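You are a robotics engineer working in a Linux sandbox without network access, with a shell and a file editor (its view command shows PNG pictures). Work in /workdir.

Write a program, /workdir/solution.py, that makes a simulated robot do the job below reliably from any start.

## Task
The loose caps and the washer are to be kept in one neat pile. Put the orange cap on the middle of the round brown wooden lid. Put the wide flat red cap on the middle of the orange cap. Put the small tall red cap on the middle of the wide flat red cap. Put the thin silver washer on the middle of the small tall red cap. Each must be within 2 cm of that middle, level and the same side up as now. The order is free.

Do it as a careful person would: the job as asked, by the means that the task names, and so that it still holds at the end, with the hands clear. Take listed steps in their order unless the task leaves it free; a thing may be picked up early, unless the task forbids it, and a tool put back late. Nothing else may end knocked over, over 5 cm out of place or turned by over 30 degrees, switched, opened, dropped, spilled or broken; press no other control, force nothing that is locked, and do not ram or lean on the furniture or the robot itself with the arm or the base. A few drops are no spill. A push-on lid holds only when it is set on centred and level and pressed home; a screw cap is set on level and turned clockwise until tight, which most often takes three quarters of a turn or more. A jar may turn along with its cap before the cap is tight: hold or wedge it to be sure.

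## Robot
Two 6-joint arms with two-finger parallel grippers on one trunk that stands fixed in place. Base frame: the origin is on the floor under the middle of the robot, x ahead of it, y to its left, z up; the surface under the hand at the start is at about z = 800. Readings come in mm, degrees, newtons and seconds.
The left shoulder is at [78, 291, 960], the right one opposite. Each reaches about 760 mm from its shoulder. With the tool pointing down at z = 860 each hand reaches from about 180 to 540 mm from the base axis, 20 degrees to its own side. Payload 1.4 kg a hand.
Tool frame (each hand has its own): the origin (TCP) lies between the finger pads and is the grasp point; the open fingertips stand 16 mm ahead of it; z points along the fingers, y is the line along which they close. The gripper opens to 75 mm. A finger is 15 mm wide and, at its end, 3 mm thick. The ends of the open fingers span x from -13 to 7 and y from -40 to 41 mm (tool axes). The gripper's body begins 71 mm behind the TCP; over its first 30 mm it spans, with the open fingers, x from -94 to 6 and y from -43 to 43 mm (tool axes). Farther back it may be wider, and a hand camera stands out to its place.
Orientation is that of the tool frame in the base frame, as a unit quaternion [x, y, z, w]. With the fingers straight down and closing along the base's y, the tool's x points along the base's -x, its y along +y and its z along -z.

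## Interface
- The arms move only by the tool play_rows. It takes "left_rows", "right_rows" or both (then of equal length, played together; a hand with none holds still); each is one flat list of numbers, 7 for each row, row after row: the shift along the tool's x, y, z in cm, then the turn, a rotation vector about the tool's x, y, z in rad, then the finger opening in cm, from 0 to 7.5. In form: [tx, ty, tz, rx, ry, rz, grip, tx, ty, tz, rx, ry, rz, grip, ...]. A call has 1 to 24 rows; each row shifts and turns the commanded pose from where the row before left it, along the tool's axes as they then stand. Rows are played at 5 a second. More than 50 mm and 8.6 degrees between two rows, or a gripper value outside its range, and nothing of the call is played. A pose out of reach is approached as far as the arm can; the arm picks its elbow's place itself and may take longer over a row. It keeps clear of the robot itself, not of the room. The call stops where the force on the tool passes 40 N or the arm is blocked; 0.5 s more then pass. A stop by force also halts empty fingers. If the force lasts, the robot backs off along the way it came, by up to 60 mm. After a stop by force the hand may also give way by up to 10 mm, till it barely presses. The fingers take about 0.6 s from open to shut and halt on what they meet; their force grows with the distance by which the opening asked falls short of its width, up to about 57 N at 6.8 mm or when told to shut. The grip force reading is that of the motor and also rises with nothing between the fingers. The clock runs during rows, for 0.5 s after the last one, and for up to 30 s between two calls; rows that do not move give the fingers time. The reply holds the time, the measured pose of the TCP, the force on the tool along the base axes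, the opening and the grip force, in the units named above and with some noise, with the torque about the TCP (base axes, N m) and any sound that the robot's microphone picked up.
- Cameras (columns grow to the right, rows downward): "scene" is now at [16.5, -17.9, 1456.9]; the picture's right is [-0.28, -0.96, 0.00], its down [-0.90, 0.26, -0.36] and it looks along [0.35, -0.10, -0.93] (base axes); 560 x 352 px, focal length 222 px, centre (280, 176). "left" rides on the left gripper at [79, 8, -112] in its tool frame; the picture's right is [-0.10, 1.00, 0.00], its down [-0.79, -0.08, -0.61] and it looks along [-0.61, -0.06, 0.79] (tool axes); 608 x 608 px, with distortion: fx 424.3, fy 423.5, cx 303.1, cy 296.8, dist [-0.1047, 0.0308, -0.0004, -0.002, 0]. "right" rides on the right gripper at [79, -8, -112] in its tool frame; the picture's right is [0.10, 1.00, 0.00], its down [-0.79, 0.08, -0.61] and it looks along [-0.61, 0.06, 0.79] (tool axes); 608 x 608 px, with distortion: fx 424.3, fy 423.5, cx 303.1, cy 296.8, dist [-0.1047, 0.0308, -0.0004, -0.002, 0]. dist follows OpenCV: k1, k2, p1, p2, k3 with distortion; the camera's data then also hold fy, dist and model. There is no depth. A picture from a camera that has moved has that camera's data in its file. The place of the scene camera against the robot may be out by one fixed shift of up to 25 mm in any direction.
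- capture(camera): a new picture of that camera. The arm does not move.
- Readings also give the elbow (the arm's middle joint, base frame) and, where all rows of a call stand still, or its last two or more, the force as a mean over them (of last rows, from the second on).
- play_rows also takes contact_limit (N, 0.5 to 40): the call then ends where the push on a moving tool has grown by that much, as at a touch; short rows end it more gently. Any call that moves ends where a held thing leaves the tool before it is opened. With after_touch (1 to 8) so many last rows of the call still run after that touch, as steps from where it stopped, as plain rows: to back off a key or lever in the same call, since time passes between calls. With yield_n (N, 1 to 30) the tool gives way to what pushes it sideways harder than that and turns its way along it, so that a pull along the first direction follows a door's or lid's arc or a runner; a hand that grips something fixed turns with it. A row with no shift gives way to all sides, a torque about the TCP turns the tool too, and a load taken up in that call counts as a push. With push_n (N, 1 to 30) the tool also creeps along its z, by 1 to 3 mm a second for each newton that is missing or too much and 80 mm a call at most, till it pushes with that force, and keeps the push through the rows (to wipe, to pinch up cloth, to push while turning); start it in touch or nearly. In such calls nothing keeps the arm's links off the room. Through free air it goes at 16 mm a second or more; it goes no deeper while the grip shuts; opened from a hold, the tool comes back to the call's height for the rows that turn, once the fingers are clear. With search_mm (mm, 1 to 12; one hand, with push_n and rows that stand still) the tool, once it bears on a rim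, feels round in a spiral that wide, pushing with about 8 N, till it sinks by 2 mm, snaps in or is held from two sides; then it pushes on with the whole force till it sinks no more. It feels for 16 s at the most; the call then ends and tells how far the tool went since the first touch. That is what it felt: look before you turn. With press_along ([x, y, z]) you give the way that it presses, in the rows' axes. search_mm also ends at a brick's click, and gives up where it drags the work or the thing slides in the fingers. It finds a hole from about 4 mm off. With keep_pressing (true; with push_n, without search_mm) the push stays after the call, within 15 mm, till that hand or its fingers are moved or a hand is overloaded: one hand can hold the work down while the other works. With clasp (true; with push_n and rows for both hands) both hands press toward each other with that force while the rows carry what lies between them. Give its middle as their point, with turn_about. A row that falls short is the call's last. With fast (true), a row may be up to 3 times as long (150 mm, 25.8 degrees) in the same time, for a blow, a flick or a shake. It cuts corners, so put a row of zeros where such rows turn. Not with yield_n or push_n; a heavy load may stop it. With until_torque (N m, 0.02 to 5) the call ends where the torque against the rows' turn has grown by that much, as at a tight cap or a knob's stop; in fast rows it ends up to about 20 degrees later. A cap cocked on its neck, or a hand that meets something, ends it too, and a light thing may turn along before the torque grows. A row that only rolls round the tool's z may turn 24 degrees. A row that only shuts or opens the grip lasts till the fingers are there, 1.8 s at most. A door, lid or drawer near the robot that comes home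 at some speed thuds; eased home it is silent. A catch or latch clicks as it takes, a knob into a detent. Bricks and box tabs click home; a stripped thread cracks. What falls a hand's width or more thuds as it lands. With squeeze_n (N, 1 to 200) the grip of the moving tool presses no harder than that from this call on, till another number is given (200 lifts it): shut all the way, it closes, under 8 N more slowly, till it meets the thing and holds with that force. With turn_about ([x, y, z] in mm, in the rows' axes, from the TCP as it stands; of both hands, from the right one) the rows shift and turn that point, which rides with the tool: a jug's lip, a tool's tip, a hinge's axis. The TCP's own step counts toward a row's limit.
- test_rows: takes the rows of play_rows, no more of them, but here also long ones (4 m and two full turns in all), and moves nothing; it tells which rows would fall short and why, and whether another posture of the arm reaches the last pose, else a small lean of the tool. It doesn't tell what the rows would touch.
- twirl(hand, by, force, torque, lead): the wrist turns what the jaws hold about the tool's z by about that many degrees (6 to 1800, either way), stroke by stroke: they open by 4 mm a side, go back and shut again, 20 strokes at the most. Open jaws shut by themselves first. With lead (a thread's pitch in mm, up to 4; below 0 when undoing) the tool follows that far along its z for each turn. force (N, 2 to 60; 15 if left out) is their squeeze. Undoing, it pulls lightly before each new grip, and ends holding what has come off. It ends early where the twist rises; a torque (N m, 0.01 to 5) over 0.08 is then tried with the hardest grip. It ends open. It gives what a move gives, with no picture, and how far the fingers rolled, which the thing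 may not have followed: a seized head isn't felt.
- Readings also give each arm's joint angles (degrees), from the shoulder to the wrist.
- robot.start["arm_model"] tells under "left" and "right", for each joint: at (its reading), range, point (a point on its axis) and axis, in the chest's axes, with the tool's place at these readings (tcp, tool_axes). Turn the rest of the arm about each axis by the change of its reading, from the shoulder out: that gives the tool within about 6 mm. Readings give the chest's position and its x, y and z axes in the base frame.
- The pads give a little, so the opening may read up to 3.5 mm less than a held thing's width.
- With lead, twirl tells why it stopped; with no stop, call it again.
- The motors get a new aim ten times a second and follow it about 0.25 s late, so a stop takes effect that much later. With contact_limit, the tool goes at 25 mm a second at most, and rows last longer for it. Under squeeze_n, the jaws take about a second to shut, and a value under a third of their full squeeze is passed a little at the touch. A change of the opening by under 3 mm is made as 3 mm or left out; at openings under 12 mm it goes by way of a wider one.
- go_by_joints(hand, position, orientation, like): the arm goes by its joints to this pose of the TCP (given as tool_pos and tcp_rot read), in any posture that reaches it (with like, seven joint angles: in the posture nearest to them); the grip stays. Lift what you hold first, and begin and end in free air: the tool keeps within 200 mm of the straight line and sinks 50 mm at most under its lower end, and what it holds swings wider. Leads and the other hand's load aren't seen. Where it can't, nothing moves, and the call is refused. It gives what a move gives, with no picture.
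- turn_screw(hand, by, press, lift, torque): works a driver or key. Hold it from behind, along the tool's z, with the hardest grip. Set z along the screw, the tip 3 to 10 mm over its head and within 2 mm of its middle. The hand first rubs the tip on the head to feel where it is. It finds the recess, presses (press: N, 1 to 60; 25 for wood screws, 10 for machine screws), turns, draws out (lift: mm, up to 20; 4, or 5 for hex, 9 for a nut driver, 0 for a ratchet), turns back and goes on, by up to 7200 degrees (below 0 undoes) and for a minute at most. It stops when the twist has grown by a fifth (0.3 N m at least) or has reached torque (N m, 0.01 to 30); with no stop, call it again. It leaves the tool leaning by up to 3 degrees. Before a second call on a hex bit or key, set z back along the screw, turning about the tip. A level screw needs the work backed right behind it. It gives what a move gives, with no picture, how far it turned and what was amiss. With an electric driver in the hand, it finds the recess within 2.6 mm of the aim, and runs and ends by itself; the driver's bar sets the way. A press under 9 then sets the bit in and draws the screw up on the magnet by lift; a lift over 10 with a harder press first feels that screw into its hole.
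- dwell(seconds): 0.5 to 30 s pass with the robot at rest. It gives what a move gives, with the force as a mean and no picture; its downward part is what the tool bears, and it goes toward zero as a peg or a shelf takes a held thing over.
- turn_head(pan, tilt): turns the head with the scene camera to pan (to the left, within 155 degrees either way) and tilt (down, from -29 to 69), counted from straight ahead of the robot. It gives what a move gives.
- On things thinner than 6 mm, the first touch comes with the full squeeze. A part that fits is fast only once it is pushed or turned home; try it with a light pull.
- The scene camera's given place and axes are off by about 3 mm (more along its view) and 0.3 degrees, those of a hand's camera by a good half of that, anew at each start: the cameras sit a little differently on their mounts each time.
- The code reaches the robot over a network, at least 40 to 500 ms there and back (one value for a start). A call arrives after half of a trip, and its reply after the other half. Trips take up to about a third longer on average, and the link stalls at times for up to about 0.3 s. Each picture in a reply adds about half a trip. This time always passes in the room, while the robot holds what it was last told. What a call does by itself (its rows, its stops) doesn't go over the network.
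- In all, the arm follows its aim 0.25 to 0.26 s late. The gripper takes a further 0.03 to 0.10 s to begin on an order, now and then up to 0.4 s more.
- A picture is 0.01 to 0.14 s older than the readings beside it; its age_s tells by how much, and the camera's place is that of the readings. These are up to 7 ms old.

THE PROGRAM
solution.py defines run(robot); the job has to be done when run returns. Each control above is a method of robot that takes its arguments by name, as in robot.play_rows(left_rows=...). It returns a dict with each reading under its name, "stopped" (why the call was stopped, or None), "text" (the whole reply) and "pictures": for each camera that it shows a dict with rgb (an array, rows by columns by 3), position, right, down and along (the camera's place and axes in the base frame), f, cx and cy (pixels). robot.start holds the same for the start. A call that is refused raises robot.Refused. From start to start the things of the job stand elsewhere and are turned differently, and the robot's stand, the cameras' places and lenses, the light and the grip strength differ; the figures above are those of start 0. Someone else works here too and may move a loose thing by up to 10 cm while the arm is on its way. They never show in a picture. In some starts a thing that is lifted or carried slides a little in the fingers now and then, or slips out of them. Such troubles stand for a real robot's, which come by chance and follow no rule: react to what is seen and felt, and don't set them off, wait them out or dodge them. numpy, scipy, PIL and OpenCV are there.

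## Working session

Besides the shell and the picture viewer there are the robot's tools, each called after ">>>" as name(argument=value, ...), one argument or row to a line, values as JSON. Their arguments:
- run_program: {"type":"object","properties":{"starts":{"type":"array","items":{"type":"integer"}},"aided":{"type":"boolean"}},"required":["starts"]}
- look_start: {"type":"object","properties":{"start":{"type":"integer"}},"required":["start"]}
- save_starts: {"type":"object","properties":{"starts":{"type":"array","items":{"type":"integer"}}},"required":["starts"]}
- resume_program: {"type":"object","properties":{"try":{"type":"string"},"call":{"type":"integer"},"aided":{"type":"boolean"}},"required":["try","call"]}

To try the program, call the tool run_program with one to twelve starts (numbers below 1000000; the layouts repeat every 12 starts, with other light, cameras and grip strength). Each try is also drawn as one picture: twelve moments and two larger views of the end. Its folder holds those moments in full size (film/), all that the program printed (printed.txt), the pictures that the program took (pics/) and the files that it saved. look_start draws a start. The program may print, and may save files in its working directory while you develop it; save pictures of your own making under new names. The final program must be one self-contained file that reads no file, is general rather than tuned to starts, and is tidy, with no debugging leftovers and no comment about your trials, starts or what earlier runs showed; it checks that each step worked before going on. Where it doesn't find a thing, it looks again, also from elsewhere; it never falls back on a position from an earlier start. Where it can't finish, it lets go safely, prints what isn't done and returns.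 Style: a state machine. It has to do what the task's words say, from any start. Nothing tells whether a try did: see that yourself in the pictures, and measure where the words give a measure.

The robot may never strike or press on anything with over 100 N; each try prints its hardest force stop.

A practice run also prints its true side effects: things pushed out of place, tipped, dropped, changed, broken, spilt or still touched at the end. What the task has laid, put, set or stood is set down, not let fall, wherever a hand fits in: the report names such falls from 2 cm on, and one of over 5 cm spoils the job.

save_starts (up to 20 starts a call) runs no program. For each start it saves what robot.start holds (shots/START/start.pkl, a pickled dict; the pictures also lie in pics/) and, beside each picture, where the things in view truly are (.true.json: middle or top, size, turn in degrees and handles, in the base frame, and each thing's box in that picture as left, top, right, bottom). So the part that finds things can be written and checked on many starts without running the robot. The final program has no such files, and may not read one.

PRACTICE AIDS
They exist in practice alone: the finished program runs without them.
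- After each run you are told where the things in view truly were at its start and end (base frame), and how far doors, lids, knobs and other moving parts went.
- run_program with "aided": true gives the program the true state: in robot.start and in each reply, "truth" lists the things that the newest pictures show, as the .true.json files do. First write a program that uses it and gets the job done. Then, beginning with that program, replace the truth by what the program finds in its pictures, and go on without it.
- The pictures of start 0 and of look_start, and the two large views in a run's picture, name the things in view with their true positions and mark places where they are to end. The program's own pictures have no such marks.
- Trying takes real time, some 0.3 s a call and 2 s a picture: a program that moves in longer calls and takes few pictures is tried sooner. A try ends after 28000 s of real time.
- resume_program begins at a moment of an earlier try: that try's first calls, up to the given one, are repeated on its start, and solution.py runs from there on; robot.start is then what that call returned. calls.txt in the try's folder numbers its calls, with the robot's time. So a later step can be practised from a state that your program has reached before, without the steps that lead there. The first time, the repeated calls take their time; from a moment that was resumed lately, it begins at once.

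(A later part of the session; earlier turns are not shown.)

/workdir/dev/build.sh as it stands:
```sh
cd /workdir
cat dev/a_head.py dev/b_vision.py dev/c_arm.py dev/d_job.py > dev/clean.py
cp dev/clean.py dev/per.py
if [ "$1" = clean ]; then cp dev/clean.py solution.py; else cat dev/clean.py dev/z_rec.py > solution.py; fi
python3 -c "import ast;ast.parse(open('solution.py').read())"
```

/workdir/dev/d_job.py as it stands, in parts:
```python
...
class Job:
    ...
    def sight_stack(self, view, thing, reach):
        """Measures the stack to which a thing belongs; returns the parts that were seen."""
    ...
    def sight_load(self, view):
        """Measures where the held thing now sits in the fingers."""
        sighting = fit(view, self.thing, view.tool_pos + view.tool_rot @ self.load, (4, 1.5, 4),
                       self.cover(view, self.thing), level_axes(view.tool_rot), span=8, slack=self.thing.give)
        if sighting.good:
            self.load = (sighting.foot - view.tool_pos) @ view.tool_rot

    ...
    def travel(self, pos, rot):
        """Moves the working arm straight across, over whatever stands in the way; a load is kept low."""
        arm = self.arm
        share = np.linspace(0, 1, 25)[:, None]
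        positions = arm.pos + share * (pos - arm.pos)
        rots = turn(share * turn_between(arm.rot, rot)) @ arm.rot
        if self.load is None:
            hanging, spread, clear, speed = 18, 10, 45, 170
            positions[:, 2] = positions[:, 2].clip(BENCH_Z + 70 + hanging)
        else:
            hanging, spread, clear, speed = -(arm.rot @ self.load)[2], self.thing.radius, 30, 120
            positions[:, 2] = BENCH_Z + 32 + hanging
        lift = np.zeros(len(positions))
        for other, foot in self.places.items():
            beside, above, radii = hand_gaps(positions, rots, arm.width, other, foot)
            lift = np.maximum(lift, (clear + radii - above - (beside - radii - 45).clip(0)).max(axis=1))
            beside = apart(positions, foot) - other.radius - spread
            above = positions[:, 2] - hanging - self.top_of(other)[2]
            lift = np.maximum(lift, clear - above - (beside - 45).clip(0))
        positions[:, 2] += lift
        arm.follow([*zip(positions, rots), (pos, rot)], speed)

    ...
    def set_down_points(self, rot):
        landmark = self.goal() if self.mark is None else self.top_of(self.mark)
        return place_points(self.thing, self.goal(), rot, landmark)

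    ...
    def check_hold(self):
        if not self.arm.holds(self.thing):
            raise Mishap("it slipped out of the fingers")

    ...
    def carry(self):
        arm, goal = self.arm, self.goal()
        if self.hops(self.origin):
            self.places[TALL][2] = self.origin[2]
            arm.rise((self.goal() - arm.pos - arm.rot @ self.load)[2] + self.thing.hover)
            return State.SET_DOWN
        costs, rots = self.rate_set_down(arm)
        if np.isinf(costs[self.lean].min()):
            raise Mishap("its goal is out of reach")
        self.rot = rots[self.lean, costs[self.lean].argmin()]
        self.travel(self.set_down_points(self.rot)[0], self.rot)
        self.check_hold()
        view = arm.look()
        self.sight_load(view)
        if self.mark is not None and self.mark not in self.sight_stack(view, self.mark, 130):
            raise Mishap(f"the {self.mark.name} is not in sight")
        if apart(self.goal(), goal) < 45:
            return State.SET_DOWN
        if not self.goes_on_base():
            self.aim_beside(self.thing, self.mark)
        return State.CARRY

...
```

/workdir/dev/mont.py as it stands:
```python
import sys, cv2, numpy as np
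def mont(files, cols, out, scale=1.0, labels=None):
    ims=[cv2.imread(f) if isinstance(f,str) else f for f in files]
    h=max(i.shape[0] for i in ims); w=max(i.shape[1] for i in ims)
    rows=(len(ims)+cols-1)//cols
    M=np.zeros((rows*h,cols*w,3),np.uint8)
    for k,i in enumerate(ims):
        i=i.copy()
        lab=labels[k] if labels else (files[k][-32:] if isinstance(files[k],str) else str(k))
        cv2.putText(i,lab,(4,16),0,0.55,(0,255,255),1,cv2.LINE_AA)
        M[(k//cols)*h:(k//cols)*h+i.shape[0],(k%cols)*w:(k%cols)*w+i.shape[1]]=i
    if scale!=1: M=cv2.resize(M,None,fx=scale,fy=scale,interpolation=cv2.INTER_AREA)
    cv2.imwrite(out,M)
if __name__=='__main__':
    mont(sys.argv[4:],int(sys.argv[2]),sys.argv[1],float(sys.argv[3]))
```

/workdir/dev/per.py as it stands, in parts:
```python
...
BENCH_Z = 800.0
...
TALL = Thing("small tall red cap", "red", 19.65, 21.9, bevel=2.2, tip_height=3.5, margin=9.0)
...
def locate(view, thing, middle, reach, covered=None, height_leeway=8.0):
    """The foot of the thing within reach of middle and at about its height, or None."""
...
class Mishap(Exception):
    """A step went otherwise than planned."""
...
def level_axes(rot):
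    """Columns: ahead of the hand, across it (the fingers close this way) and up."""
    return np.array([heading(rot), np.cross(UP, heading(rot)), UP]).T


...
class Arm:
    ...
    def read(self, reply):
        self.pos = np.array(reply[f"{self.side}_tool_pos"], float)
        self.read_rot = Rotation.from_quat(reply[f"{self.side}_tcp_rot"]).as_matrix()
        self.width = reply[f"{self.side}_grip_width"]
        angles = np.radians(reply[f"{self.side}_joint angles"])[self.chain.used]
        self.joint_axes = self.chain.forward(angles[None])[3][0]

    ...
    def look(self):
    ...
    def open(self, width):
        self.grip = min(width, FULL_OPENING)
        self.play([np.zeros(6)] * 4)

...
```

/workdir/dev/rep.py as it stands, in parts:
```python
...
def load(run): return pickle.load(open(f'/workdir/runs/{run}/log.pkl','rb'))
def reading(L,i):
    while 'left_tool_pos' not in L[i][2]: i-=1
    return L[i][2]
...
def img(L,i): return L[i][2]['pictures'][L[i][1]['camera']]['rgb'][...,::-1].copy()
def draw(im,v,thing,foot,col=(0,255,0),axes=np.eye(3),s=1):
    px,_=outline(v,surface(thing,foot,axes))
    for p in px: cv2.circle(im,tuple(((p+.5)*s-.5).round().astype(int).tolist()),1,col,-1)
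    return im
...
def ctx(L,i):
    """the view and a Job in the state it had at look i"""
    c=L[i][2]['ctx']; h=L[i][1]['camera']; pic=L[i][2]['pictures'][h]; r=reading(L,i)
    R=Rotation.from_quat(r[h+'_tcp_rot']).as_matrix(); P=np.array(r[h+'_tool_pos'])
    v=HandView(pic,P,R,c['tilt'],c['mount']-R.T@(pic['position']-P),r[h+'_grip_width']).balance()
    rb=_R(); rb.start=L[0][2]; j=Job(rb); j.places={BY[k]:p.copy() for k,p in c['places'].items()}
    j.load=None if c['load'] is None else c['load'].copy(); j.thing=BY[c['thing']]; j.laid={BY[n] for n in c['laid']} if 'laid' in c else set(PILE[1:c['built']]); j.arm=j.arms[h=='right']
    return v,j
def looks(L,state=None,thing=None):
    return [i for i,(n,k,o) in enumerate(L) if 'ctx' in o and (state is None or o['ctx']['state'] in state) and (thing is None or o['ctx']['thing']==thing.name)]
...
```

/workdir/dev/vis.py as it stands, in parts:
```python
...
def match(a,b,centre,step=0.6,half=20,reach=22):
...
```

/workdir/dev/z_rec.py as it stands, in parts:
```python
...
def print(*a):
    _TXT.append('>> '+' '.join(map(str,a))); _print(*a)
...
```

>>> run_program(
  starts=[200,201,202,203,204,205,206,207,208,209,210,211],
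)

```text
start 200: the program ran to its end; ended at 217 s after 151 calls; force stops 0; side effects: none; picture: runs/012_start200/film.png
truly, at the start (base frame, mm): lid middle [500.0, -150.0, 823.0], turned -90.0 degrees; wooden lid middle [338.0, -40.0, 819.0], turned -62.0 degrees; tin cap middle [440.0, 100.0, 806.0], turned -90.0 degrees; lid middle [480.0, -10.0, 811.0], turned -90.0 degrees; washer middle [288.0, -288.0, 801.0], turned 128.0 degrees; brake pad middle [538.0, -455.0, 806.0], turned -120.0 degrees; wire brush middle [515.0, -650.0, 820.0], turned -86.0 degrees; flake of brake lining middle [548.0, 295.0, 801.0], turned -82.0 degrees; oily cotton waste middle [639.0, 173.0, 819.0]
truly, at the end (base frame, mm): lid middle [337.0, -42.0, 861.0], turned -66.0 degrees; wooden lid middle [338.0, -40.0, 819.0], turned -62.0 degrees; tin cap middle [334.0, -40.0, 889.0], turned -134.0 degrees; lid middle [335.0, -39.0, 906.0], turned 30.0 degrees; washer middle [337.0, -40.0, 919.0], turned -111.0 degrees; brake pad middle [538.0, -455.0, 806.0], turned -120.0 degrees; pale cotton waste middle [616.0, 374.0, 825.0]; wire brush middle [515.0, -650.0, 820.0], turned -86.0 degrees; screwdriver middle [581.0, -316.0, 810.0], turned 150.0 degrees
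The orange cap lies 2 mm from the middle of the wooden lid.
The wide flat red cap lies 2 mm from the middle of the orange cap.
The small tall red cap lies 2 mm from the middle of the wide flat red cap.
The washer lies 2 mm from the middle of the small tall red cap.

start 201: the program ran to its end; ended at 258 s after 149 calls; force stops 0; side effects: none; picture: runs/012_start201/film.png
truly, at the start (base frame, mm): lid middle [500.0, -150.0, 823.0], turned -90.0 degrees; wooden lid middle [345.0, -74.0, 819.0], turned 38.0 degrees; tin cap middle [440.0, 100.0, 806.0], turned -90.0 degrees; lid middle [480.0, -10.0, 811.0], turned -90.0 degrees; washer middle [258.0, -219.0, 801.0], turned -96.0 degrees; plaster chip middle [576.0, 249.0, 802.0], turned -60.0 degrees; oily cotton waste middle [639.0, 173.0, 819.0]; brake pad middle [538.0, -455.0, 806.0], turned -120.0 degrees; screwdriver middle [581.0, -316.0, 810.0], turned 150.0 degrees; flanged cup middle [711.0, -165.0, 905.0], turned -82.0 degrees
truly, at the end (base frame, mm): lid middle [342.0, -77.0, 861.0], turned -71.0 degrees; wooden lid middle [345.0, -74.0, 819.0], turned 38.0 degrees; tin cap middle [340.0, -77.0, 889.0], turned -113.0 degrees; lid middle [342.0, -75.0, 906.0], turned -70.0 degrees; washer middle [341.0, -76.0, 919.0], turned -77.0 degrees; brake pad middle [538.0, -455.0, 806.0], turned -120.0 degrees; pale cotton waste middle [616.0, 374.0, 825.0]; wire brush middle [515.0, -650.0, 820.0], turned -86.0 degrees; screwdriver middle [581.0, -316.0, 810.0], turned 150.0 degrees
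The orange cap lies 4 mm from the middle of the wooden lid.
The wide flat red cap lies 0 mm from the middle of the orange cap.
The small tall red cap lies 2 mm from the middle of the wide flat red cap.
The washer lies 1 mm from the middle of the small tall red cap.

start 202: the program ran to its end; ended at 228 s after 158 calls; force stops 0; side effects: none; picture: runs/012_start202/film.png
truly, at the start (base frame, mm): lid middle [550.0, -50.0, 823.0], turned -90.0 degrees; wooden lid middle [326.0, 50.0, 819.0], turned 132.0 degrees; tin cap middle [490.0, 200.0, 806.0], turned -90.0 degrees; lid middle [530.0, 90.0, 811.0], turned -90.0 degrees; washer middle [482.0, -170.0, 801.0], turned -89.0 degrees; brake pad middle [588.0, -355.0, 806.0], turned -120.0 degrees; screwdriver middle [631.0, -216.0, 810.0], turned 150.0 degrees; flake of brake lining middle [598.0, 395.0, 801.0], turned -82.0 degrees; oily cotton waste middle [689.0, 273.0, 819.0]
truly, at the end (base frame, mm): lid middle [322.0, 44.0, 861.0], turned -49.0 degrees; wooden lid middle [326.0, 50.0, 819.0], turned 132.0 degrees; tin cap middle [321.0, 43.0, 889.0], turned -122.0 degrees; lid middle [322.0, 48.0, 906.0], turned -94.0 degrees; washer middle [322.0, 49.0, 919.0], turned -61.0 degrees; wire brush middle [565.0, -550.0, 820.0], turned -86.0 degrees; brake pad middle [588.0, -355.0, 806.0], turned -120.0 degrees; degreaser spray trigger middle [577.0, -716.0, 1025.0], turned to -0.0 degrees (shut 0.0, open 20.0)
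truly, parts that move: degreaser spray trigger turns from 0 (shut) to 20 (open) degrees: -0 at the start, -0 to -0 on the way, -0 at the end
The orange cap lies 6 mm from the middle of the wooden lid.
The wide flat red cap lies 0 mm from the middle of the orange cap.
The small tall red cap lies 2 mm from the middle of the wide flat red cap.
The washer lies 3 mm from the middle of the small tall red cap.

start 203: the program ran to its end; ended at 274 s after 153 calls; force stops 0; side effects: none; picture: runs/012_start203/film.png
truly, at the start (base frame, mm): lid middle [550.0, -100.0, 823.0], turned -90.0 degrees; wooden lid middle [387.0, -4.0, 819.0], turned 81.0 degrees; tin cap middle [490.0, 150.0, 806.0], turned -90.0 degrees; lid middle [530.0, 40.0, 811.0], turned -90.0 degrees; washer middle [373.0, -253.0, 801.0], turned 17.0 degrees; brake pad middle [588.0, -405.0, 806.0], turned -120.0 degrees
truly, at the end (base frame, mm): lid middle [386.0, -4.0, 861.0], turned -71.0 degrees; wooden lid middle [387.0, -4.0, 819.0], turned 81.0 degrees; tin cap middle [384.0, -4.0, 889.0], turned -113.0 degrees; lid middle [384.0, -2.0, 906.0], turned -49.0 degrees; washer middle [381.0, 0.0, 919.0], turned 41.0 degrees; brake pad middle [588.0, -405.0, 806.0], turned -120.0 degrees; wire brush middle [565.0, -600.0, 820.0], turned -86.0 degrees
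The orange cap lies 1 mm from the middle of the wooden lid.
The wide flat red cap lies 2 mm from the middle of the orange cap.
The small tall red cap lies 2 mm from the middle of the wide flat red cap.
The washer lies 4 mm from the middle of the small tall red cap.

start 204: the program ran to its end; ended at 258 s after 158 calls; force stops 0; side effects: none; picture: runs/012_start204/film.png
truly, at the start (base frame, mm): lid middle [500.0, -50.0, 823.0], turned -90.0 degrees; wooden lid middle [315.0, 65.0, 819.0], turned 80.0 degrees; tin cap middle [440.0, 200.0, 806.0], turned -90.0 degrees; lid middle [480.0, 90.0, 811.0], turned -90.0 degrees; washer middle [342.0, -246.0, 801.0], turned 25.0 degrees; brake pad middle [538.0, -355.0, 806.0], turned -120.0 degrees; screwdriver middle [581.0, -216.0, 810.0], turned 150.0 degrees; oily cotton waste middle [639.0, 273.0, 819.0]; flake of brake lining middle [548.0, 395.0, 801.0], turned -82.0 degrees; flanged cup middle [711.0, -65.0, 905.0], turned -82.0 degrees; brake pad middle [665.0, -328.0, 806.0], turned 173.0 degrees
truly, at the end (base frame, mm): lid middle [314.0, 64.0, 861.0], turned -65.0 degrees; wooden lid middle [315.0, 65.0, 819.0], turned 80.0 degrees; tin cap middle [311.0, 66.0, 889.0], turned -118.0 degrees; lid middle [311.0, 69.0, 906.0], turned -42.0 degrees; washer middle [311.0, 67.0, 919.0], turned 61.0 degrees; brake pad middle [538.0, -355.0, 806.0], turned -120.0 degrees; wire brush middle [515.0, -550.0, 820.0], turned -86.0 degrees; pale cotton waste middle [616.0, 474.0, 825.0]; nut middle [614.0, -565.0, 818.0], turned -50.0 degrees; degreaser spray middle [540.0, -750.0, 935.0], turned -70.0 degrees
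truly, parts that move: degreaser spray trigger turns from 0 (shut) to 20 (open) degrees: -0 at the start, -0 to -0 on the way, -0 at the end
The orange cap lies 1 mm from the middle of the wooden lid.
The wide flat red cap lies 3 mm from the middle of the orange cap.
The small tall red cap lies 2 mm from the middle of the wide flat red cap.
The washer lies 2 mm from the middle of the small tall red cap.

start 205: the program ran to its end; ended at 219 s after 154 calls; force stops 0; side effects: none; picture: runs/012_start205/film.png
truly, at the start (base frame, mm): lid middle [500.0, -100.0, 823.0], turned -90.0 degrees; wooden lid middle [302.0, -151.0, 819.0], turned 26.0 degrees; tin cap middle [440.0, 150.0, 806.0], turned -90.0 degrees; lid middle [480.0, 40.0, 811.0], turned -90.0 degrees; washer middle [416.0, -89.0, 801.0], turned -38.0 degrees; brake pad middle [538.0, -405.0, 806.0], turned -120.0 degrees; screwdriver middle [581.0, -266.0, 810.0], turned 150.0 degrees; flanged cup middle [711.0, -115.0, 905.0], turned -82.0 degrees; flake of brake lining middle [548.0, 345.0, 801.0], turned -82.0 degrees; oily cotton waste middle [639.0, 223.0, 819.0]
truly, at the end (base frame, mm): lid middle [297.0, -155.0, 861.0], turned -50.0 degrees; wooden lid middle [302.0, -151.0, 819.0], turned 26.0 degrees; tin cap middle [297.0, -153.0, 889.0], turned -132.0 degrees; lid middle [298.0, -151.0, 906.0], turned -81.0 degrees; washer middle [298.0, -153.0, 919.0], turned -18.0 degrees; brake pad middle [538.0, -405.0, 806.0], turned -120.0 degrees; wire brush middle [515.0, -600.0, 820.0], turned -86.0 degrees; pale cotton waste middle [616.0, 424.0, 825.0]; screwdriver middle [581.0, -266.0, 810.0], turned 150.0 degrees; nut middle [614.0, -615.0,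 818.0], turned -50.0 degrees
truly, parts that move: degreaser spray trigger turns from 0 (shut) to 20 (open) degrees: -0 at the start, -0 to -0 on the way, -0 at the end
The orange cap lies 6 mm from the middle of the wooden lid.
The wide flat red cap lies 3 mm from the middle of the orange cap.
The small tall red cap lies 1 mm from the middle of the wide flat red cap.
The washer lies 2 mm from the middle of the small tall red cap.

start 206: the program ran to its end; ended at 300 s after 179 calls; force stops 0; side effects: none; picture: runs/012_start206/film.png
truly, at the start (base frame, mm): lid middle [550.0, -50.0, 823.0], turned -90.0 degrees; wooden lid middle [321.0, 28.0, 819.0], turned -18.0 degrees; tin cap middle [490.0, 200.0, 806.0], turned -90.0 degrees; lid middle [530.0, 90.0, 811.0], turned -90.0 degrees; washer middle [343.0, -148.0, 801.0], turned 19.0 degrees; oily cotton waste middle [689.0, 273.0, 819.0]
truly, at the end (base frame, mm): lid middle [320.0, 26.0, 861.0], turned -64.0 degrees; wooden lid middle [321.0, 28.0, 819.0], turned -18.0 degrees; tin cap middle [316.0, 28.0, 889.0], turned -137.0 degrees; lid middle [317.0, 29.0, 906.0], turned -174.0 degrees; washer middle [318.0, 30.0, 919.0], turned -38.0 degrees; brake pad middle [588.0, -355.0, 806.0], turned -120.0 degrees; wire brush middle [565.0, -550.0, 820.0], turned -86.0 degrees; pale cotton waste middle [666.0, 474.0, 825.0]
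small tall red cap: the washer is not in sight
The orange cap lies 2 mm from the middle of the wooden lid.
The wide flat red cap lies 3 mm from the middle of the orange cap.
The small tall red cap lies 2 mm from the middle of the wide flat red cap.
The washer lies 2 mm from the middle of the small tall red cap.

start 207: the program ran to its end; ended at 232 s after 152 calls; force stops 0; side effects: none; picture: runs/012_start207/film.png
truly, at the start (base frame, mm): lid middle [500.0, -100.0, 823.0], turned -90.0 degrees; wooden lid middle [283.0, 82.0, 819.0], turned -180.0 degrees; tin cap middle [440.0, 150.0, 806.0], turned -90.0 degrees; lid middle [480.0, 40.0, 811.0], turned -90.0 degrees; washer middle [408.0, -226.0, 801.0], turned 158.0 degrees; brake pad middle [538.0, -405.0, 806.0], turned -120.0 degrees; screwdriver middle [581.0, -266.0, 810.0], turned 150.0 degrees; flanged cup middle [711.0, -115.0, 905.0], turned -82.0 degrees; flake of brake lining middle [548.0, 345.0, 801.0], turned -82.0 degrees; oily cotton waste middle [639.0, 223.0, 819.0]; valve body middle [711.0, -115.0, 841.0], turned -70.0 degrees
truly, at the end (base frame, mm): lid middle [282.0, 80.0, 861.0], turned -41.0 degrees; wooden lid middle [283.0, 82.0, 819.0], turned -180.0 degrees; tin cap middle [279.0, 81.0, 889.0], turned -114.0 degrees; lid middle [280.0, 83.0, 906.0], turned -41.0 degrees; washer middle [277.0, 83.0, 919.0], turned -163.0 degrees; brake pad middle [538.0, -405.0, 806.0], turned -120.0 degrees; wire brush middle [515.0, -600.0, 820.0], turned -86.0 degrees; pale cotton waste middle [616.0, 424.0, 825.0]; screwdriver middle [581.0, -266.0, 810.0], turned 150.0 degrees; nut middle [614.0, -615.0, 818.0], turned -50.0 degrees
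The orange cap lies 2 mm from the middle of the wooden lid.
The wide flat red cap lies 3 mm from the middle of the orange cap.
The small tall red cap lies 2 mm from the middle of the wide flat red cap.
The washer lies 3 mm from the middle of the small tall red cap.

start 208: the program ran to its end; ended at 200 s after 148 calls; force stops 0; side effects: none; picture: runs/012_start208/film.png
truly, at the start (base frame, mm): lid middle [500.0, -100.0, 823.0], turned -90.0 degrees; wooden lid middle [275.0, 54.0, 819.0], turned -9.0 degrees; tin cap middle [440.0, 150.0, 806.0], turned -90.0 degrees; lid middle [480.0, 40.0, 811.0], turned -90.0 degrees; washer middle [338.0, -183.0, 801.0], turned 42.0 degrees; brake pad middle [538.0, -405.0, 806.0], turned -120.0 degrees; wire brush middle [515.0, -600.0, 820.0], turned -86.0 degrees; flake of brake lining middle [548.0, 346.0, 801.0], turned -82.0 degrees; oily cotton waste middle [639.0, 223.0, 819.0]; nut middle [614.0, -615.0, 818.0], turned -50.0 degrees
truly, at the end (base frame, mm): lid middle [271.0, 51.0, 861.0], turned -58.0 degrees; wooden lid middle [275.0, 54.0, 819.0], turned -9.0 degrees; tin cap middle [272.0, 52.0, 889.0], turned -150.0 degrees; lid middle [272.0, 52.0, 906.0], turned 8.0 degrees; washer middle [270.0, 50.0, 919.0], turned 86.0 degrees; brake pad middle [538.0, -405.0, 806.0], turned -120.0 degrees; wire brush middle [515.0, -600.0, 820.0], turned -86.0 degrees; pale cotton waste middle [616.0, 424.0, 825.0]; degreaser spray trigger middle [527.0, -766.0, 1025.0], turned to -0.0 degrees (shut 0.0, open 20.0); screwdriver middle [581.0, -266.0, 810.0], turned 150.0 degrees; nut middle [614.0, -615.0, 818.0], turned -50.0 degrees
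truly, parts that move: degreaser spray trigger turns from 0 (shut) to 20 (open) degrees: -0 at the start, -0 to -0 on the way, -0 at the end
The orange cap lies 4 mm from the middle of the wooden lid.
The wide flat red cap lies 3 mm from the middle of the orange cap.
The small tall red cap lies 0 mm from the middle of the wide flat red cap.
The washer lies 7 mm from the middle of the small tall red cap.

start 209: the program ran to its end; ended at 229 s after 149 calls; force stops 0; side effects: none; picture: runs/012_start209/film.png
truly, at the start (base frame, mm): lid middle [500.0, -150.0, 823.0], turned -90.0 degrees; wooden lid middle [295.0, 62.0, 819.0], turned -13.0 degrees; tin cap middle [440.0, 100.0, 806.0], turned -90.0 degrees; lid middle [480.0, -10.0, 811.0], turned -90.0 degrees; washer middle [399.0, -189.0, 801.0], turned 32.0 degrees; brake pad middle [538.0, -455.0, 806.0], turned -120.0 degrees; screwdriver middle [581.0, -316.0, 810.0], turned 150.0 degrees; flanged cup middle [711.0, -165.0, 905.0], turned -82.0 degrees; oily cotton waste middle [639.0, 173.0, 819.0]; valve body middle [710.0, -165.0, 841.0], turned -70.0 degrees; brake pad middle [665.0, -428.0, 806.0], turned 173.0 degrees
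truly, at the end (base frame, mm): lid middle [293.0, 60.0, 861.0], turned -50.0 degrees; wooden lid middle [295.0, 62.0, 819.0], turned -13.0 degrees; tin cap middle [290.0, 61.0, 889.0], turned 179.0 degrees; lid middle [291.0, 64.0, 906.0], turned -72.0 degrees; washer middle [291.0, 62.0, 919.0], turned 60.0 degrees; brake pad middle [538.0, -455.0, 806.0], turned -120.0 degrees; wire brush middle [515.0, -650.0, 820.0], turned -86.0 degrees; pale cotton waste middle [616.0, 374.0, 825.0]; screwdriver middle [581.0, -316.0, 810.0], turned 150.0 degrees
The orange cap lies 2 mm from the middle of the wooden lid.
The wide flat red cap lies 2 mm from the middle of the orange cap.
The small tall red cap lies 5 mm from the middle of the wide flat red cap.
The washer lies 6 mm from the middle of the small tall red cap.

start 210: the program ran to its end; ended at 260 s after 172 calls; force stops 0; side effects: none; picture: runs/012_start210/film.png
truly, at the start (base frame, mm): lid middle [500.0, -150.0, 823.0], turned -90.0 degrees; wooden lid middle [307.0, -19.0, 819.0], turned -47.0 degrees; tin cap middle [440.0, 100.0, 806.0], turned -90.0 degrees; lid middle [480.0, -10.0, 811.0], turned -90.0 degrees; washer middle [274.0, -252.0, 801.0], turned 147.0 degrees; brake pad middle [538.0, -455.0, 806.0], turned -120.0 degrees; screwdriver middle [581.0, -316.0, 810.0], turned 150.0 degrees; flanged cup middle [711.0, -165.0, 905.0], turned -82.0 degrees; oily cotton waste middle [639.0, 173.0, 819.0]; valve body middle [710.0, -165.0, 841.0], turned -70.0 degrees; brake pad middle [665.0, -428.0, 806.0], turned 173.0 degrees
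truly, at the end (base frame, mm): lid middle [306.0, -21.0, 861.0], turned -59.0 degrees; wooden lid middle [307.0, -19.0, 819.0], turned -47.0 degrees; tin cap middle [304.0, -20.0, 889.0], turned -111.0 degrees; lid middle [305.0, -17.0, 906.0], turned 0.0 degrees; washer middle [305.0, -17.0, 919.0], turned -127.0 degrees; brake pad middle [538.0, -455.0, 806.0], turned -120.0 degrees; wire brush middle [515.0, -650.0, 820.0], turned -86.0 degrees; pale cotton waste middle [616.0, 374.0, 825.0]; screwdriver middle [581.0, -316.0, 810.0], turned 150.0 degrees
The orange cap lies 1 mm from the middle of the wooden lid.
The wide flat red cap lies 2 mm from the middle of the orange cap.
The small tall red cap lies 2 mm from the middle of the wide flat red cap.
The washer lies 2 mm from the middle of the small tall red cap.

start 211: the program ran to its end; ended at 235 s after 161 calls; force stops 0; side effects: none; picture: runs/012_start211/film.png
truly, at the start (base frame, mm): lid middle [500.0, -150.0, 823.0], turned -90.0 degrees; wooden lid middle [262.0, -96.0, 819.0], turned -99.0 degrees; tin cap middle [440.0, 100.0, 806.0], turned -90.0 degrees; lid middle [480.0, -10.0, 811.0], turned -90.0 degrees; washer middle [417.0, -152.0, 801.0], turned 103.0 degrees; brake pad middle [538.0, -455.0, 806.0], turned -120.0 degrees; plaster chip middle [576.0, 249.0, 802.0], turned -60.0 degrees; screwdriver middle [581.0, -316.0, 810.0], turned 150.0 degrees; flanged cup middle [711.0, -165.0, 905.0], turned -82.0 degrees; oily cotton waste middle [639.0, 173.0, 819.0]
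truly, at the end (base frame, mm): lid middle [312.0, -130.0, 861.0], turned 18.0 degrees; wooden lid middle [314.0, -128.0, 819.0], turned -96.0 degrees; tin cap middle [311.0, -132.0, 889.0], turned -121.0 degrees; lid middle [314.0, -133.0, 906.0], turned -77.0 degrees; washer middle [317.0, -138.0, 919.0], turned 150.0 degrees; brake pad middle [538.0, -455.0, 806.0], turned -120.0 degrees; pale cotton waste middle [616.0, 374.0, 825.0]; wire brush middle [515.0, -650.0, 820.0], turned -86.0 degrees; screwdriver middle [581.0, -316.0, 810.0], turned 150.0 degrees
The orange cap lies 3 mm from the middle of the wooden lid.
The wide flat red cap lies 2 mm from the middle of the orange cap.
The small tall red cap lies 2 mm from the middle of the wide flat red cap.
The washer lies 8 mm from the middle of the small tall red cap.
```

```bash
cd /workdir; cat > dev/st.py <<'E'
"""state digest of tries"""
import sys,glob,re
for p in sys.argv[1:]:
  for f in sorted(glob.glob(f'/workdir/runs/{p}/trace.txt')):
    out=[]; n=0
    for l in open(f):
        m=re.match(r'  #(\d+)',l)
        if m: n=m.group(1)
        m=re.match(r'== (\w+) -> (\w+) \[(.*)\]',l)
        if m and m.group(1)!='CHOOSE':
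            th={'small':'T','wide':'F','orange':'O','washer':'W','wooden':'L'}[m.group(3).split()[0]]
            out.append({'SURVEY':'SV','APPROACH':f'a{th}','GRASP':'g','CARRY':'c','SET_DOWN':f's{n}','INSPECT':'i','RECOVER':'REC','SEARCH':'SEARCH'}[m.group(1)])
        if l.startswith('>>') and not l.startswith('>> The'): out.append(f'<#{n} {l[3:].strip()}>')
    print(f.split('/')[-2][4:],' '.join(out))
E
python3 dev/st.py '012*'; grep -n -B12 -A3 "not in sight" runs/012_start206/trace.txt | cut -c1-170; grep "fit wooden" runs/012_start211/trace.txt | head -8
```

```text
start200 SV aT g c s30 aW g c s57 i aO g c s81 i aF g c s112 i aT g c s143 i
start201 SV aT g c s34 aW g c s59 i aO g c s82 i aF g c s111 i aT g c s142 i
start202 SV aT g c s31 aW g c s56 i aO g c s86 i aF g c s117 i aT g c s151 i
start203 SV aT g c s33 aW g c s62 i aO g c s86 i aF g c s117 i aT g c s146 i
start204 SV aT g c s36 aW g c s66 i aO g c s91 i aF g c s120 i aT g c s151 i
start205 SV aT g c s31 aW g c s64 i aO g c s88 i aF g c s117 i aT g c s147 i
start206 SV aT g <#22 small tall red cap: the washer is not in sight> REC c s34 SV aT g c s63 aW g c s89 i aO g c s113 i aF g c s140 i aT g c s172 i
start207 SV aT g c s31 aW g c s57 i aO g c s82 i aF g c s116 i aT g c s145 i
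start208 SV aT g c s33 aW g c s59 i aO g c s84 i aF g c s113 i aT g c s141 i
start209 SV aT g c s30 aW g c s56 i aO g c s81 i aF g c s114 i aT g c s145 i
start210 SV aT g c s31 aW aW aT g c s63 aW g c s86 i aO g c s109 i aF g c s137 i aT g c s165 i
start211 SV aT g aT g c s38 aW g c s63 i aO g c c s93 i aF g c s122 i aT g c s154 i
44-      err [-2.1  1.3 -7.4] [0.3 0.8 0.1] 
45-  #20 capture {'camera': 'left'}
46-    fit tall [532.   83.5 807.6] d [ 1.1 -0.6 -5.2] 0.71 1.00
47-    load [ 7.2 -0.2 24.9]
48-== GRASP -> CARRY [small tall red cap]
49-  #21 t40.3 l n24 [330.5, -131.6, 875.2] w 38.9 gf 15.4 Fz -0.2 
50-      err [1.9 1.5 5.8] [-0.3 -0.6  0.2] 
51-  #22 capture {'camera': 'left'}
52-    fit tall [ 330.7 -132.9  849.3] d [-1.   0.3 -0. ] 0.71 1.00
53-    load [ 8.  -0.8 24.6]
54-    fit washer [ 343.  -162.   799.8] d [ 1.  -2.  -0.2] 0.15 1.00
55-    stack washer seen []
56:>> small tall red cap: the washer is not in sight
57-  #23 t42.3 l n2 [330.1, -131.3, 884.5] w 38.9 gf 15.4 Fz -2.6 
58-      err [-0.4  0.3 -4.7] [ 0.2  0.1 -0.1] 
59-== RECOVER -> CARRY [small tall red cap]
    fit wooden [ 305.6 -112.6  800.2] d [0.6 8.4 0.2] 0.60 1.00
    fit wooden [ 307.8 -117.2  799.8] d [-5.8 -3.6 -0.4] 0.65 1.00
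    fit wooden [ 309.  -116.9  799.7] d [ 1.2  0.3 -0.1] 0.67 1.00
    fit wooden [ 312.8 -113.7  805.3] d [ 2.6  2.6 -0. ] 0.79 1.00
    fit wooden [ 315.1 -124.1  805. ] d [6.3 3.9 0.3] 0.50 1.00
    fit wooden [ 314. -124.  805.] d [5.6 3.5 0.3] 0.43 1.00
    fit wooden [ 317.2 -129.2  805.1] d [5.4 1.2 0. ] 0.78 1.00
    fit wooden [ 311.7 -114.5  804. ] d [ 0.5  8.7 -1.1] 0.32 1.00
```

```bash
cd /workdir/dev; python3 - <<'E'
from rep import *
ims=[];lab=[]
for s in (200,202,204,206,208,211):
    L=load(f'012_start{s}')
    i=looks(L,state=('carry',))[0]; ims.append(img(L,i)); lab.append(f'{s} #{i}')
mont(ims,3,'/tmp/m.png',0.7,lab)
E
grep -v "      err" ../runs/012_start211/trace.txt | sed -n 4,40p | cut -c1-150; grep -A3 -h "carry\|== GRASP -> CARRY \[small" ../runs/012_start200/trace.txt | head -0; for s in 200 201 202 203 204 205 207 208 209 210 211; do grep -m1 "fit washer" ../runs/012_start$s/trace.txt; done
```

```text
  #4 capture {'camera': 'scene'}
== SURVEY -> CHOOSE [orange cap]
== CHOOSE -> APPROACH [small tall red cap]
    plan right lean 15 yaw 19.1 goal [400. -95. 800.] washer
  #5 t16.1 r n21 [470.9, -66.5, 943.2] w 57.0 gf 0.1 Fz -3.0 
  #6 capture {'camera': 'right'}
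    fit orange [ 509.3 -133.8  800.8] d [2.3 1.2 0.8] 0.99 0.99
    stack orange cap seen ['orange cap']
    fit flat [448.7 115.2 811. ] d [-7.3 -7.8 11. ] 0.64 1.00
    stack wide flat red cap seen ['wide flat red cap']
    fit tall [489.8   7.8 805.6] d [-4.2 -3.2  5.6] 1.00 1.00
  #7 t18.2 r n5 [479.0, 4.8, 885.3] w 57.0 gf 0.0 Fz -2.9 
  #8 capture {'camera': 'right'}
    tilt True [-3.1  5.4  0.1] mount [-0.1  0.4  1.8]
    fit tall [487.4  12.  814.3] d [-6.4 -2.9  8.7] 1.00 1.00
    plan right lean 15 yaw 21.1 goal [400. -95. 800.] washer
== APPROACH -> GRASP [small tall red cap]
  #9 t20.3 r n3 [486.9, 11.5, 864.5] w 57.0 gf 0.1 Fz 1.5 
  #10 capture {'camera': 'right'}
  #11 t22.0 r n4 [487.1, 12.4, 896.8] w 57.0 gf 0.0 Fz -1.2 
== GRASP -> APPROACH [small tall red cap]
    plan right lean 15 yaw 21.1 goal [400. -95. 800.] washer
  #12 t24.2 r n4 [477.6, -41.4, 945.2] w 57.0 gf 0.0 Fz -0.1 
  #13 capture {'camera': 'right'}
    fit orange [ 497.7 -139.2  804.6] d [0.5 0.6 3.8] 0.68 1.00
    stack orange cap seen ['orange cap']
    fit flat [440.8 116.6 801.2] d [ 4.1  7.4 -9.8] 0.81 1.00
    stack wide flat red cap seen ['wide flat red cap']
    fit tall [478.4   1.9 805. ] d [-2.  -0.1  5. ] 1.00 1.00
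  #14 t26.1 r n4 [471.2, 0.7, 894.9] w 57.0 gf 0.0 Fz 0.8 
  #15 capture {'camera': 'right'}
    tilt True [-2.5  4.4  0.2] mount [0.6 0.1 2.4]
    fit tall [477.2   5.5 805.2] d [ 0.8 -0.3  0.2] 1.00 1.00
    plan right lean 15 yaw 21.2 goal [400. -95. 800.] washer
== APPROACH -> GRASP [small tall red cap]
  #16 t28.7 r n5 [477.0, 6.4, 854.2] w 57.0 gf 0.1 Fz 0.0 
  #17 capture {'camera': 'right'}
    fit washer [ 289.2 -287.9  798. ] d [ 3.2  2.1 -2. ] 0.74 1.00
    fit washer [ 258.5 -221.7  796.6] d [ 2.5  2.3 -3.4] 1.00 1.00
    fit washer [ 484.6 -171.8  796.4] d [ 6.6  4.2 -3.6] 1.00 1.00
    fit washer [ 370.5 -258.8  805.7] d [-5.5  9.2  5.7] 1.00 1.00
    fit washer [ 339.9 -254.3  809.3] d [-10.1  11.7   9.3] 0.92 1.00
    fit washer [416.1 -92.4 800.7] d [0.1 1.6 0.7] 1.00 1.00
    fit washer [ 407.8 -228.   799.5] d [ 1.8  2.  -0.5] 0.93 1.00
    fit washer [ 338.4 -180.2  801.7] d [ 2.4 -0.2  1.7] 0.59 1.00
    fit washer [ 402.4 -187.7  795.6] d [ 2.4  4.3 -4.4] 1.00 1.00
    fit washer [ 273.5 -248.5  797.5] d [-0.5  3.5 -2.5] 0.85 1.00
    fit washer [ 419.3 -144.1  802.3] d [-0.7  1.9  2.3] 0.95 1.00
```

View /tmp/m.png

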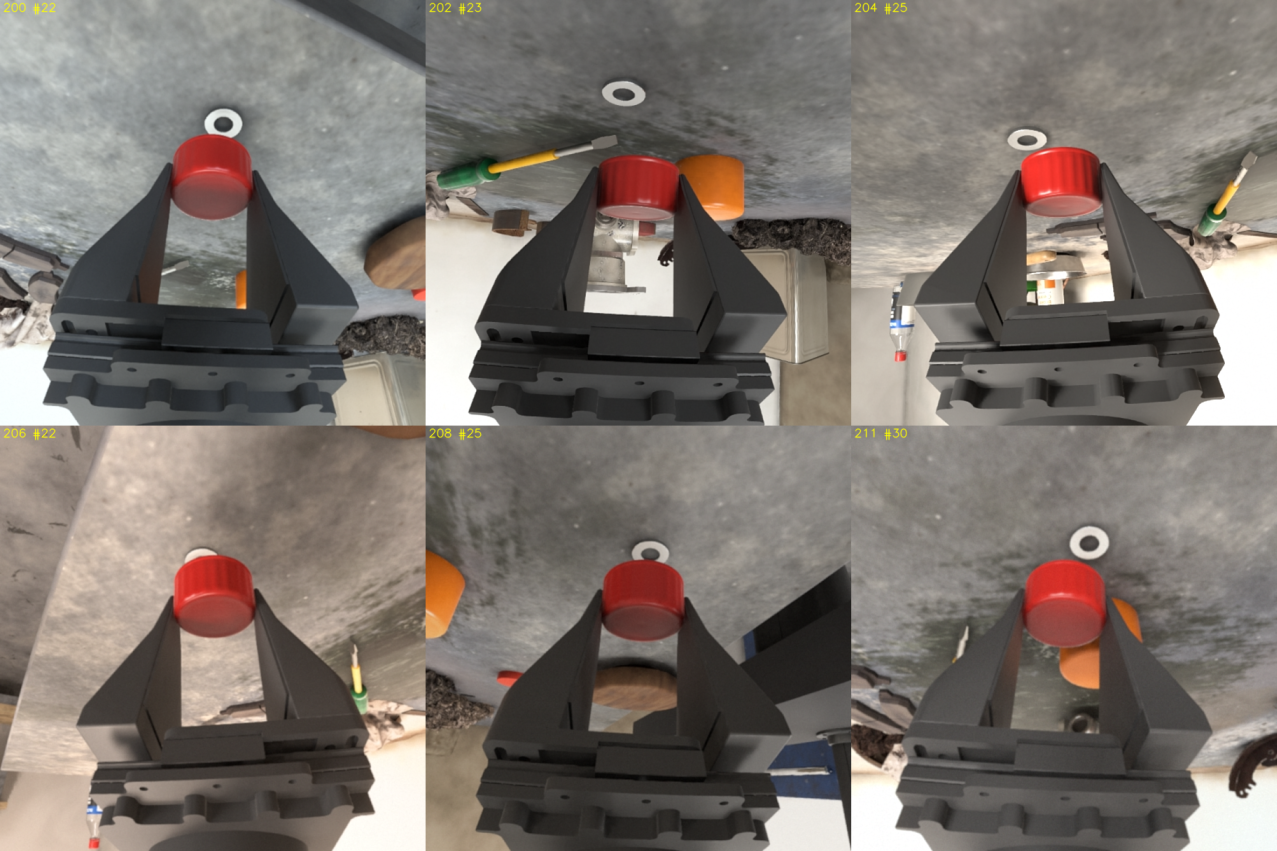

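```bash
cd /workdir/dev; python3 - <<'E'
from rep import *
L=load('012_start211'); ims=[];lab=[]
for i in (6,8,10,13,15,17):
    v,j=ctx(L,i); im=img(L,i); draw(im,v,TALL,j.places[TALL],(255,255,0))
    f=locate(v,TALL,j.places[TALL],40); print(i,f,j.places[TALL],L[i][2]['pictures']['right'].get('age_s'),v.pos, reading(L,i)['right_tool_pos'],reading(L,i-1)['right_tool_pos'])
    if f is not None: draw(im,v,TALL,f)
    ims.append(im); lab.append(f'#{i}')
mont(ims,3,'/tmp/m.png',0.7,lab)
E
```

```text
6 [489.8   7.8 805.6] [480. -15. 800.] 0.032 [ 373.2 -108.1 1029.3] [470.9, -66.5, 943.2] [470.9, -66.5, 943.2]
8 [493.   15.1 816.3] [489.8   7.8 805.6] 0.044 [382.8 -38.  973.7] [479.0, 4.8, 885.3] [479.0, 4.8, 885.3]
10 [463.6  -2.9 793.8] [487.4  12.  814.3] 0.032 [392.5 -32.4 952.2] [486.9, 11.5, 864.5] [486.9, 11.5, 864.5]
13 [478.2   1.7 805.5] [487.4  12.  814.3] 0.037 [ 385.2  -84.7 1035.6] [477.6, -41.4, 945.2] [477.6, -41.4, 945.2]
15 [475.8   4.7 804.9] [478.4   1.9 805. ] 0.016 [375.3 -45.2 980.3] [471.2, 0.7, 894.9] [471.2, 0.7, 894.9]
17 [477.3   5.6 804.5] [477.2   5.5 805.2] 0.017 [381.6 -39.4 940.6] [477.0, 6.4, 854.2] [477.0, 6.4, 854.2]
```

View /tmp/m.png

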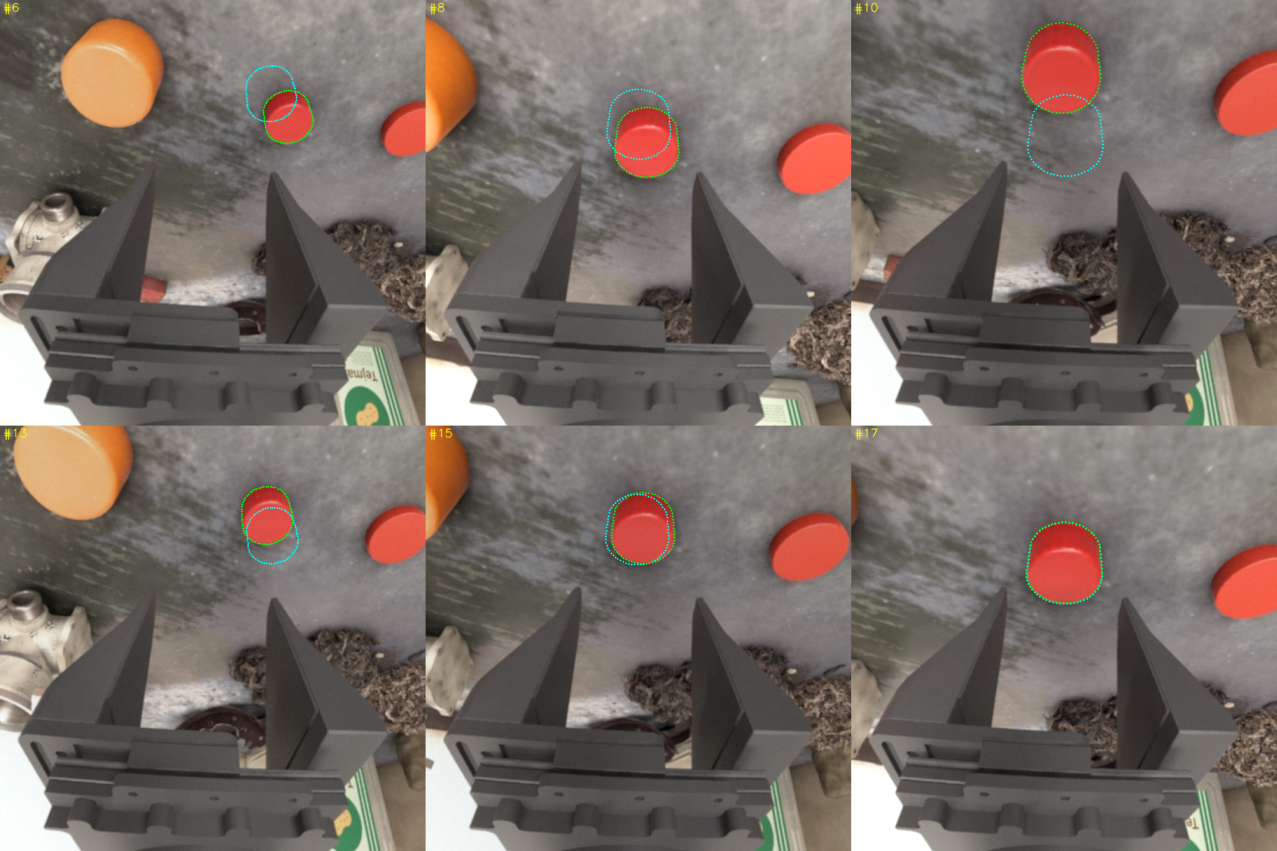

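```bash
cd /workdir/dev; python3 - <<'E'
from rep import *
L=load('012_start211')
for i in range(5,18):
    n,k,o=L[i]
    if 'right_tcp_rot' in o:
        R=Rotation.from_quat(o['right_tcp_rot']).as_matrix()
        s=''
        if n=='capture':
            p=o['pictures']['right']; s=(R.T@(p['position']-np.array(o['right_tool_pos'])),R.T@p['along']*100)
        print(i,n,o['t'],np.degrees(Rotation.from_matrix(R).as_euler('ZYX')),np.array(o['right_joint angles']),o['chest position'],s)
    else: print(i,n,list(o), np.array(o['pictures']['right']['along'])*100)
E
cd ..; python3 - <<'E'
import re,glob,numpy as np
J=[]
for f in sorted(glob.glob('/workdir/runs/01[0-2]*/trace.txt')+glob.glob('/workdir/runs/009*/trace.txt')):
    lines=open(f).read().split('\n'); st=None; seg=[]
    for l in lines:
        if l.startswith('== '):
            if l.startswith('== GRASP'):
                fits=[x for x in seg if x.startswith('    fit')]
                if 'APPROACH' in l: J.append((99,f[-22:-10],l))
                for x in fits[:-1]:
                    d=np.array(re.findall(r'd \[(.*?)\]',x)[0].split(),float); J.append((round(float(np.linalg.norm(d)),1),f[-22:-10],x.split()[1]))
            seg=[]
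        else: seg.append(l)
J.sort(reverse=True); print(len(J),J[:14], np.percentile([j[0] for j in J],[50,90]))
E
```

```text
5 play_rows 16.1 [-161.2   15.5 -179.9] [29.7 43.4  0.  52.5 68.9 93.  10.5] [-0.2, -0.0, 960.1] 
6 capture ['stopped', 'text', 'taken', 'pictures', 'ctx'] [ 73.8  31.1 -59.9]
7 play_rows 18.2 [-160.5   14.7  180. ] [36.  61.3  0.  32.9 71.7 94.1 15.9] [-0.2, -0.0, 960.1] 
8 capture ['stopped', 'text', 'taken', 'pictures', 'ctx'] [ 72.2  31.8 -61.5]
9 play_rows 20.3 [-159.2   21.3  179. ] [36.4 53.   0.  53.9 52.2 94.7 14.6] [-0.2, -0.0, 960.1] 
10 capture ['stopped', 'text', 'taken', 'pictures', 'ctx'] [ 77.4  37.  -51.4]
11 play_rows 22.0 [-159.2   21.8  178.9] [36.4 52.5  0.  47.6 58.5 94.7 14.5] [-0.2, -0.0, 960.1] 
12 play_rows 24.2 [-158.9   19.7 -180. ] [32.1 43.8  0.  51.8 65.1 93.7 10.4] [-0.2, -0.0, 960.1] 
13 capture ['stopped', 'text', 'taken', 'pictures', 'ctx'] [ 76.3  35.6 -53.9]
14 play_rows 26.1 [-159.2   22.2  178.6] [36.4 45.2  0.  61.2 51.7 94.4 14.5] [-0.2, -0.0, 960.1] 
15 capture ['stopped', 'text', 'taken', 'pictures', 'ctx'] [ 77.9  37.9 -50. ]
16 play_rows 28.7 [-159.2   20.4  178.9] [36.4 50.8  0.  60.3 48.9 94.3 14.7] [-0.2, -0.0, 960.1] 
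17 capture ['stopped', 'text', 'taken', 'pictures', 'ctx'] [ 76.6  36.9 -52.6]
197 [(99, '012_start211', '== GRASP -> APPROACH [small tall red cap]'), (99, '010_start108', '== GRASP -> APPROACH [washer]'), (99, '009_start100', '== GRASP -> APPROACH [washer]'), (5.2, 's/011_start9', 'flat'), (4.6, '009_start106', 'orange'), (4.3, '012_start206', 'orange'), (4.3, '009_start106', 'orange'), (4.2, '012_start203', 'orange'), (4.2, '009_start110', 'orange'), (4.1, '012_start209', 'flat'), (4.1, '009_start107', 'orange'), (4.0, '012_start209', 'orange'), (3.9, '012_start208', 'flat'), (3.9, '012_start204', 'orange')] [2.   3.64]
```

```bash
cd /workdir; python3 - <<'E'
def sub(f,a,b):
    s=open(f).read(); assert s.count(a)==1,(f,a,s.count(a)); open(f,'w').write(s.replace(a,b))
D='dev/d_job.py'
sub(D,'''        self.travel(self.set_down_points(self.rot)[0], self.rot)
        self.check_hold()
        view = arm.look()
        self.sight_load(view)
        if self.mark is not None and self.mark not in self.sight_stack(view, self.mark, 130):
            raise Mishap(f"the {self.mark.name} is not in sight")
''','''        lookout = self.set_down_points(self.rot)[0]
        for shift in ((0, 0, 0), (20, 35 * arm.sign, 10), (20, -35 * arm.sign, 10)):
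            self.travel(lookout + level_axes(self.rot) @ shift, self.rot)
            self.check_hold()
            view = arm.look()
            self.sight_load(view)
            if self.mark is None or self.mark in self.sight_stack(view, self.mark, 130):
                break
        else:
            raise Mishap(f"the {self.mark.name} is not in sight")
''')
sub(D,'positions[:, 2] = BENCH_Z + 32 + hanging','positions[:, 2] = max(BENCH_Z + 32 + hanging, positions[:, 2].min())')
E
sh dev/build.sh; cat dev/t9.py; grep -h "^    load\|^== GRASP ->" runs/012_start20[0-3]/trace.txt | tr '\n' ' ' | sed 's/== GRASP/\n/g' | cut -c1-220
```

```text
import sys,re
for run in sys.argv[1:]:
    print(run); cur=[]
    w=None
    for l in open(f'/workdir/runs/{run}/trace.txt'):
        m=re.search(r' w ([\d.]+) gf ([\d.]+)',l)
        if m: w=m.group(1)
        if l.startswith('    load'): cur.append(('' if 'True' in l else '?')+re.sub(r'\s+',' ',l[l.index('['):].strip())+'w'+w)
        if 'stopped in' in l: cur.append('STOP '+l[l.index('['):l.index(']')+1]+l[l.index('stopped'):][:17])
        if l.startswith('== SET_DOWN') or l.startswith('== RECOVER'):
            print('  ',l.split('[')[-1].strip()[:9],' '.join(cur)); cur=[]
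    load [ 2.2  0.1 21.2] 
 -> CARRY [small tall red cap]     load [ 3.6  0.2 22.3]     load [ 4.2  0.2 22.1]     load [ 1.4 -0.3 16.4] 
 -> CARRY [washer]     load [ 1.1 -0.1 16.8]     load [ 0.5 -0.1 18.2]     load [ 4.5  0.  26.1] 
 -> CARRY [orange cap]     load [ 4.1  0.3 27.5]     load [ 3.8  0.4 27.5]     load [ 3.1  0.  19.1] 
 -> CARRY [wide flat red cap]     load [ 3.9 -0.9 19.3]     load [ 4.1 -1.2 19.1]     load [-0.5  0.2 21.9] 
 -> CARRY [small tall red cap]     load [ 0.6 -0.1 21.7]     load [ 0.6  0.1 21.7]     load [ 4.6 -0.1 21.8] 
 -> CARRY [small tall red cap]     load [ 4.8  0.1 21.8]     load [ 4.8 -0.1 21.5]     load [-0.1 -0.3 16. ] 
 -> CARRY [washer]     load [ 0.2  0.4 15.6]     load [ 5.6  0.1 31.3] 
 -> CARRY [orange cap]     load [ 6.   0.3 32. ]     load [ 6.1  0.4 32.2]     load [ 2.9 -0.1 19.9] 
 -> CARRY [wide flat red cap]     load [ 3.9  0.3 20.6]     load [ 3.6  0.2 20.8]     load [ 4.7  0.2 22.5] 
 -> CARRY [small tall red cap]     load [ 5.6  0.2 22. ]     load [ 5.7  0.6 22. ]     load [ 5.2 -0.  17. ] 
 -> CARRY [small tall red cap]     load [ 5.2 -0.  17. ]     load [ 5.2  0.3 16.6]     load [-2.   0.4 16.7] 
 -> CARRY [washer]     load [-0.9 -0.3 15.3]     load [11.9 -0.2 31.3] 
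 -> CARRY [orange cap]     load [16.1  0.1 34.7]     load [16.1  0.  35.7]     load [16.2  0.2 35.2]     load [ 1.3  0.2 18.4] 
 -> CARRY [wide flat red cap]     load [ 2.5  0.7 18.8]     load [ 2.6  0.9 19. ]     load [ 7.3 -0.2 20.8] 
 -> CARRY [small tall red cap]     load [ 7.6 -0.  20.6]     load [ 7.6 -0.  20.6]     load [ 5.4 -0.  18.2] 
 -> CARRY [small tall red cap]     load [ 5.4 -0.  18.2]     load [ 5.4 -0.  18.2]     load [-2.1  0.6 23.2] 
 -> CARRY [washer]     load [-1.5  0.4 21.5]     load [-0.6 -0.1 20.4]     load [ 7.1 -0.1 27.3] 
 -> CARRY [orange cap]     load [ 7.6  0.3 26.6]     load [ 8.2  0.6 26.7]     load [ 2.4 -0.7 19.6] 
 -> CARRY [wide flat red cap]     load [ 3.3 -0.3 19.3]     load [ 3.  -0.2 19.2]     load [ 5.9  0.5 23.9] 
 -> CARRY [small tall red cap]     load [ 6.2  0.2 23.6]     load [ 6.6  0.6 23.8] 
```

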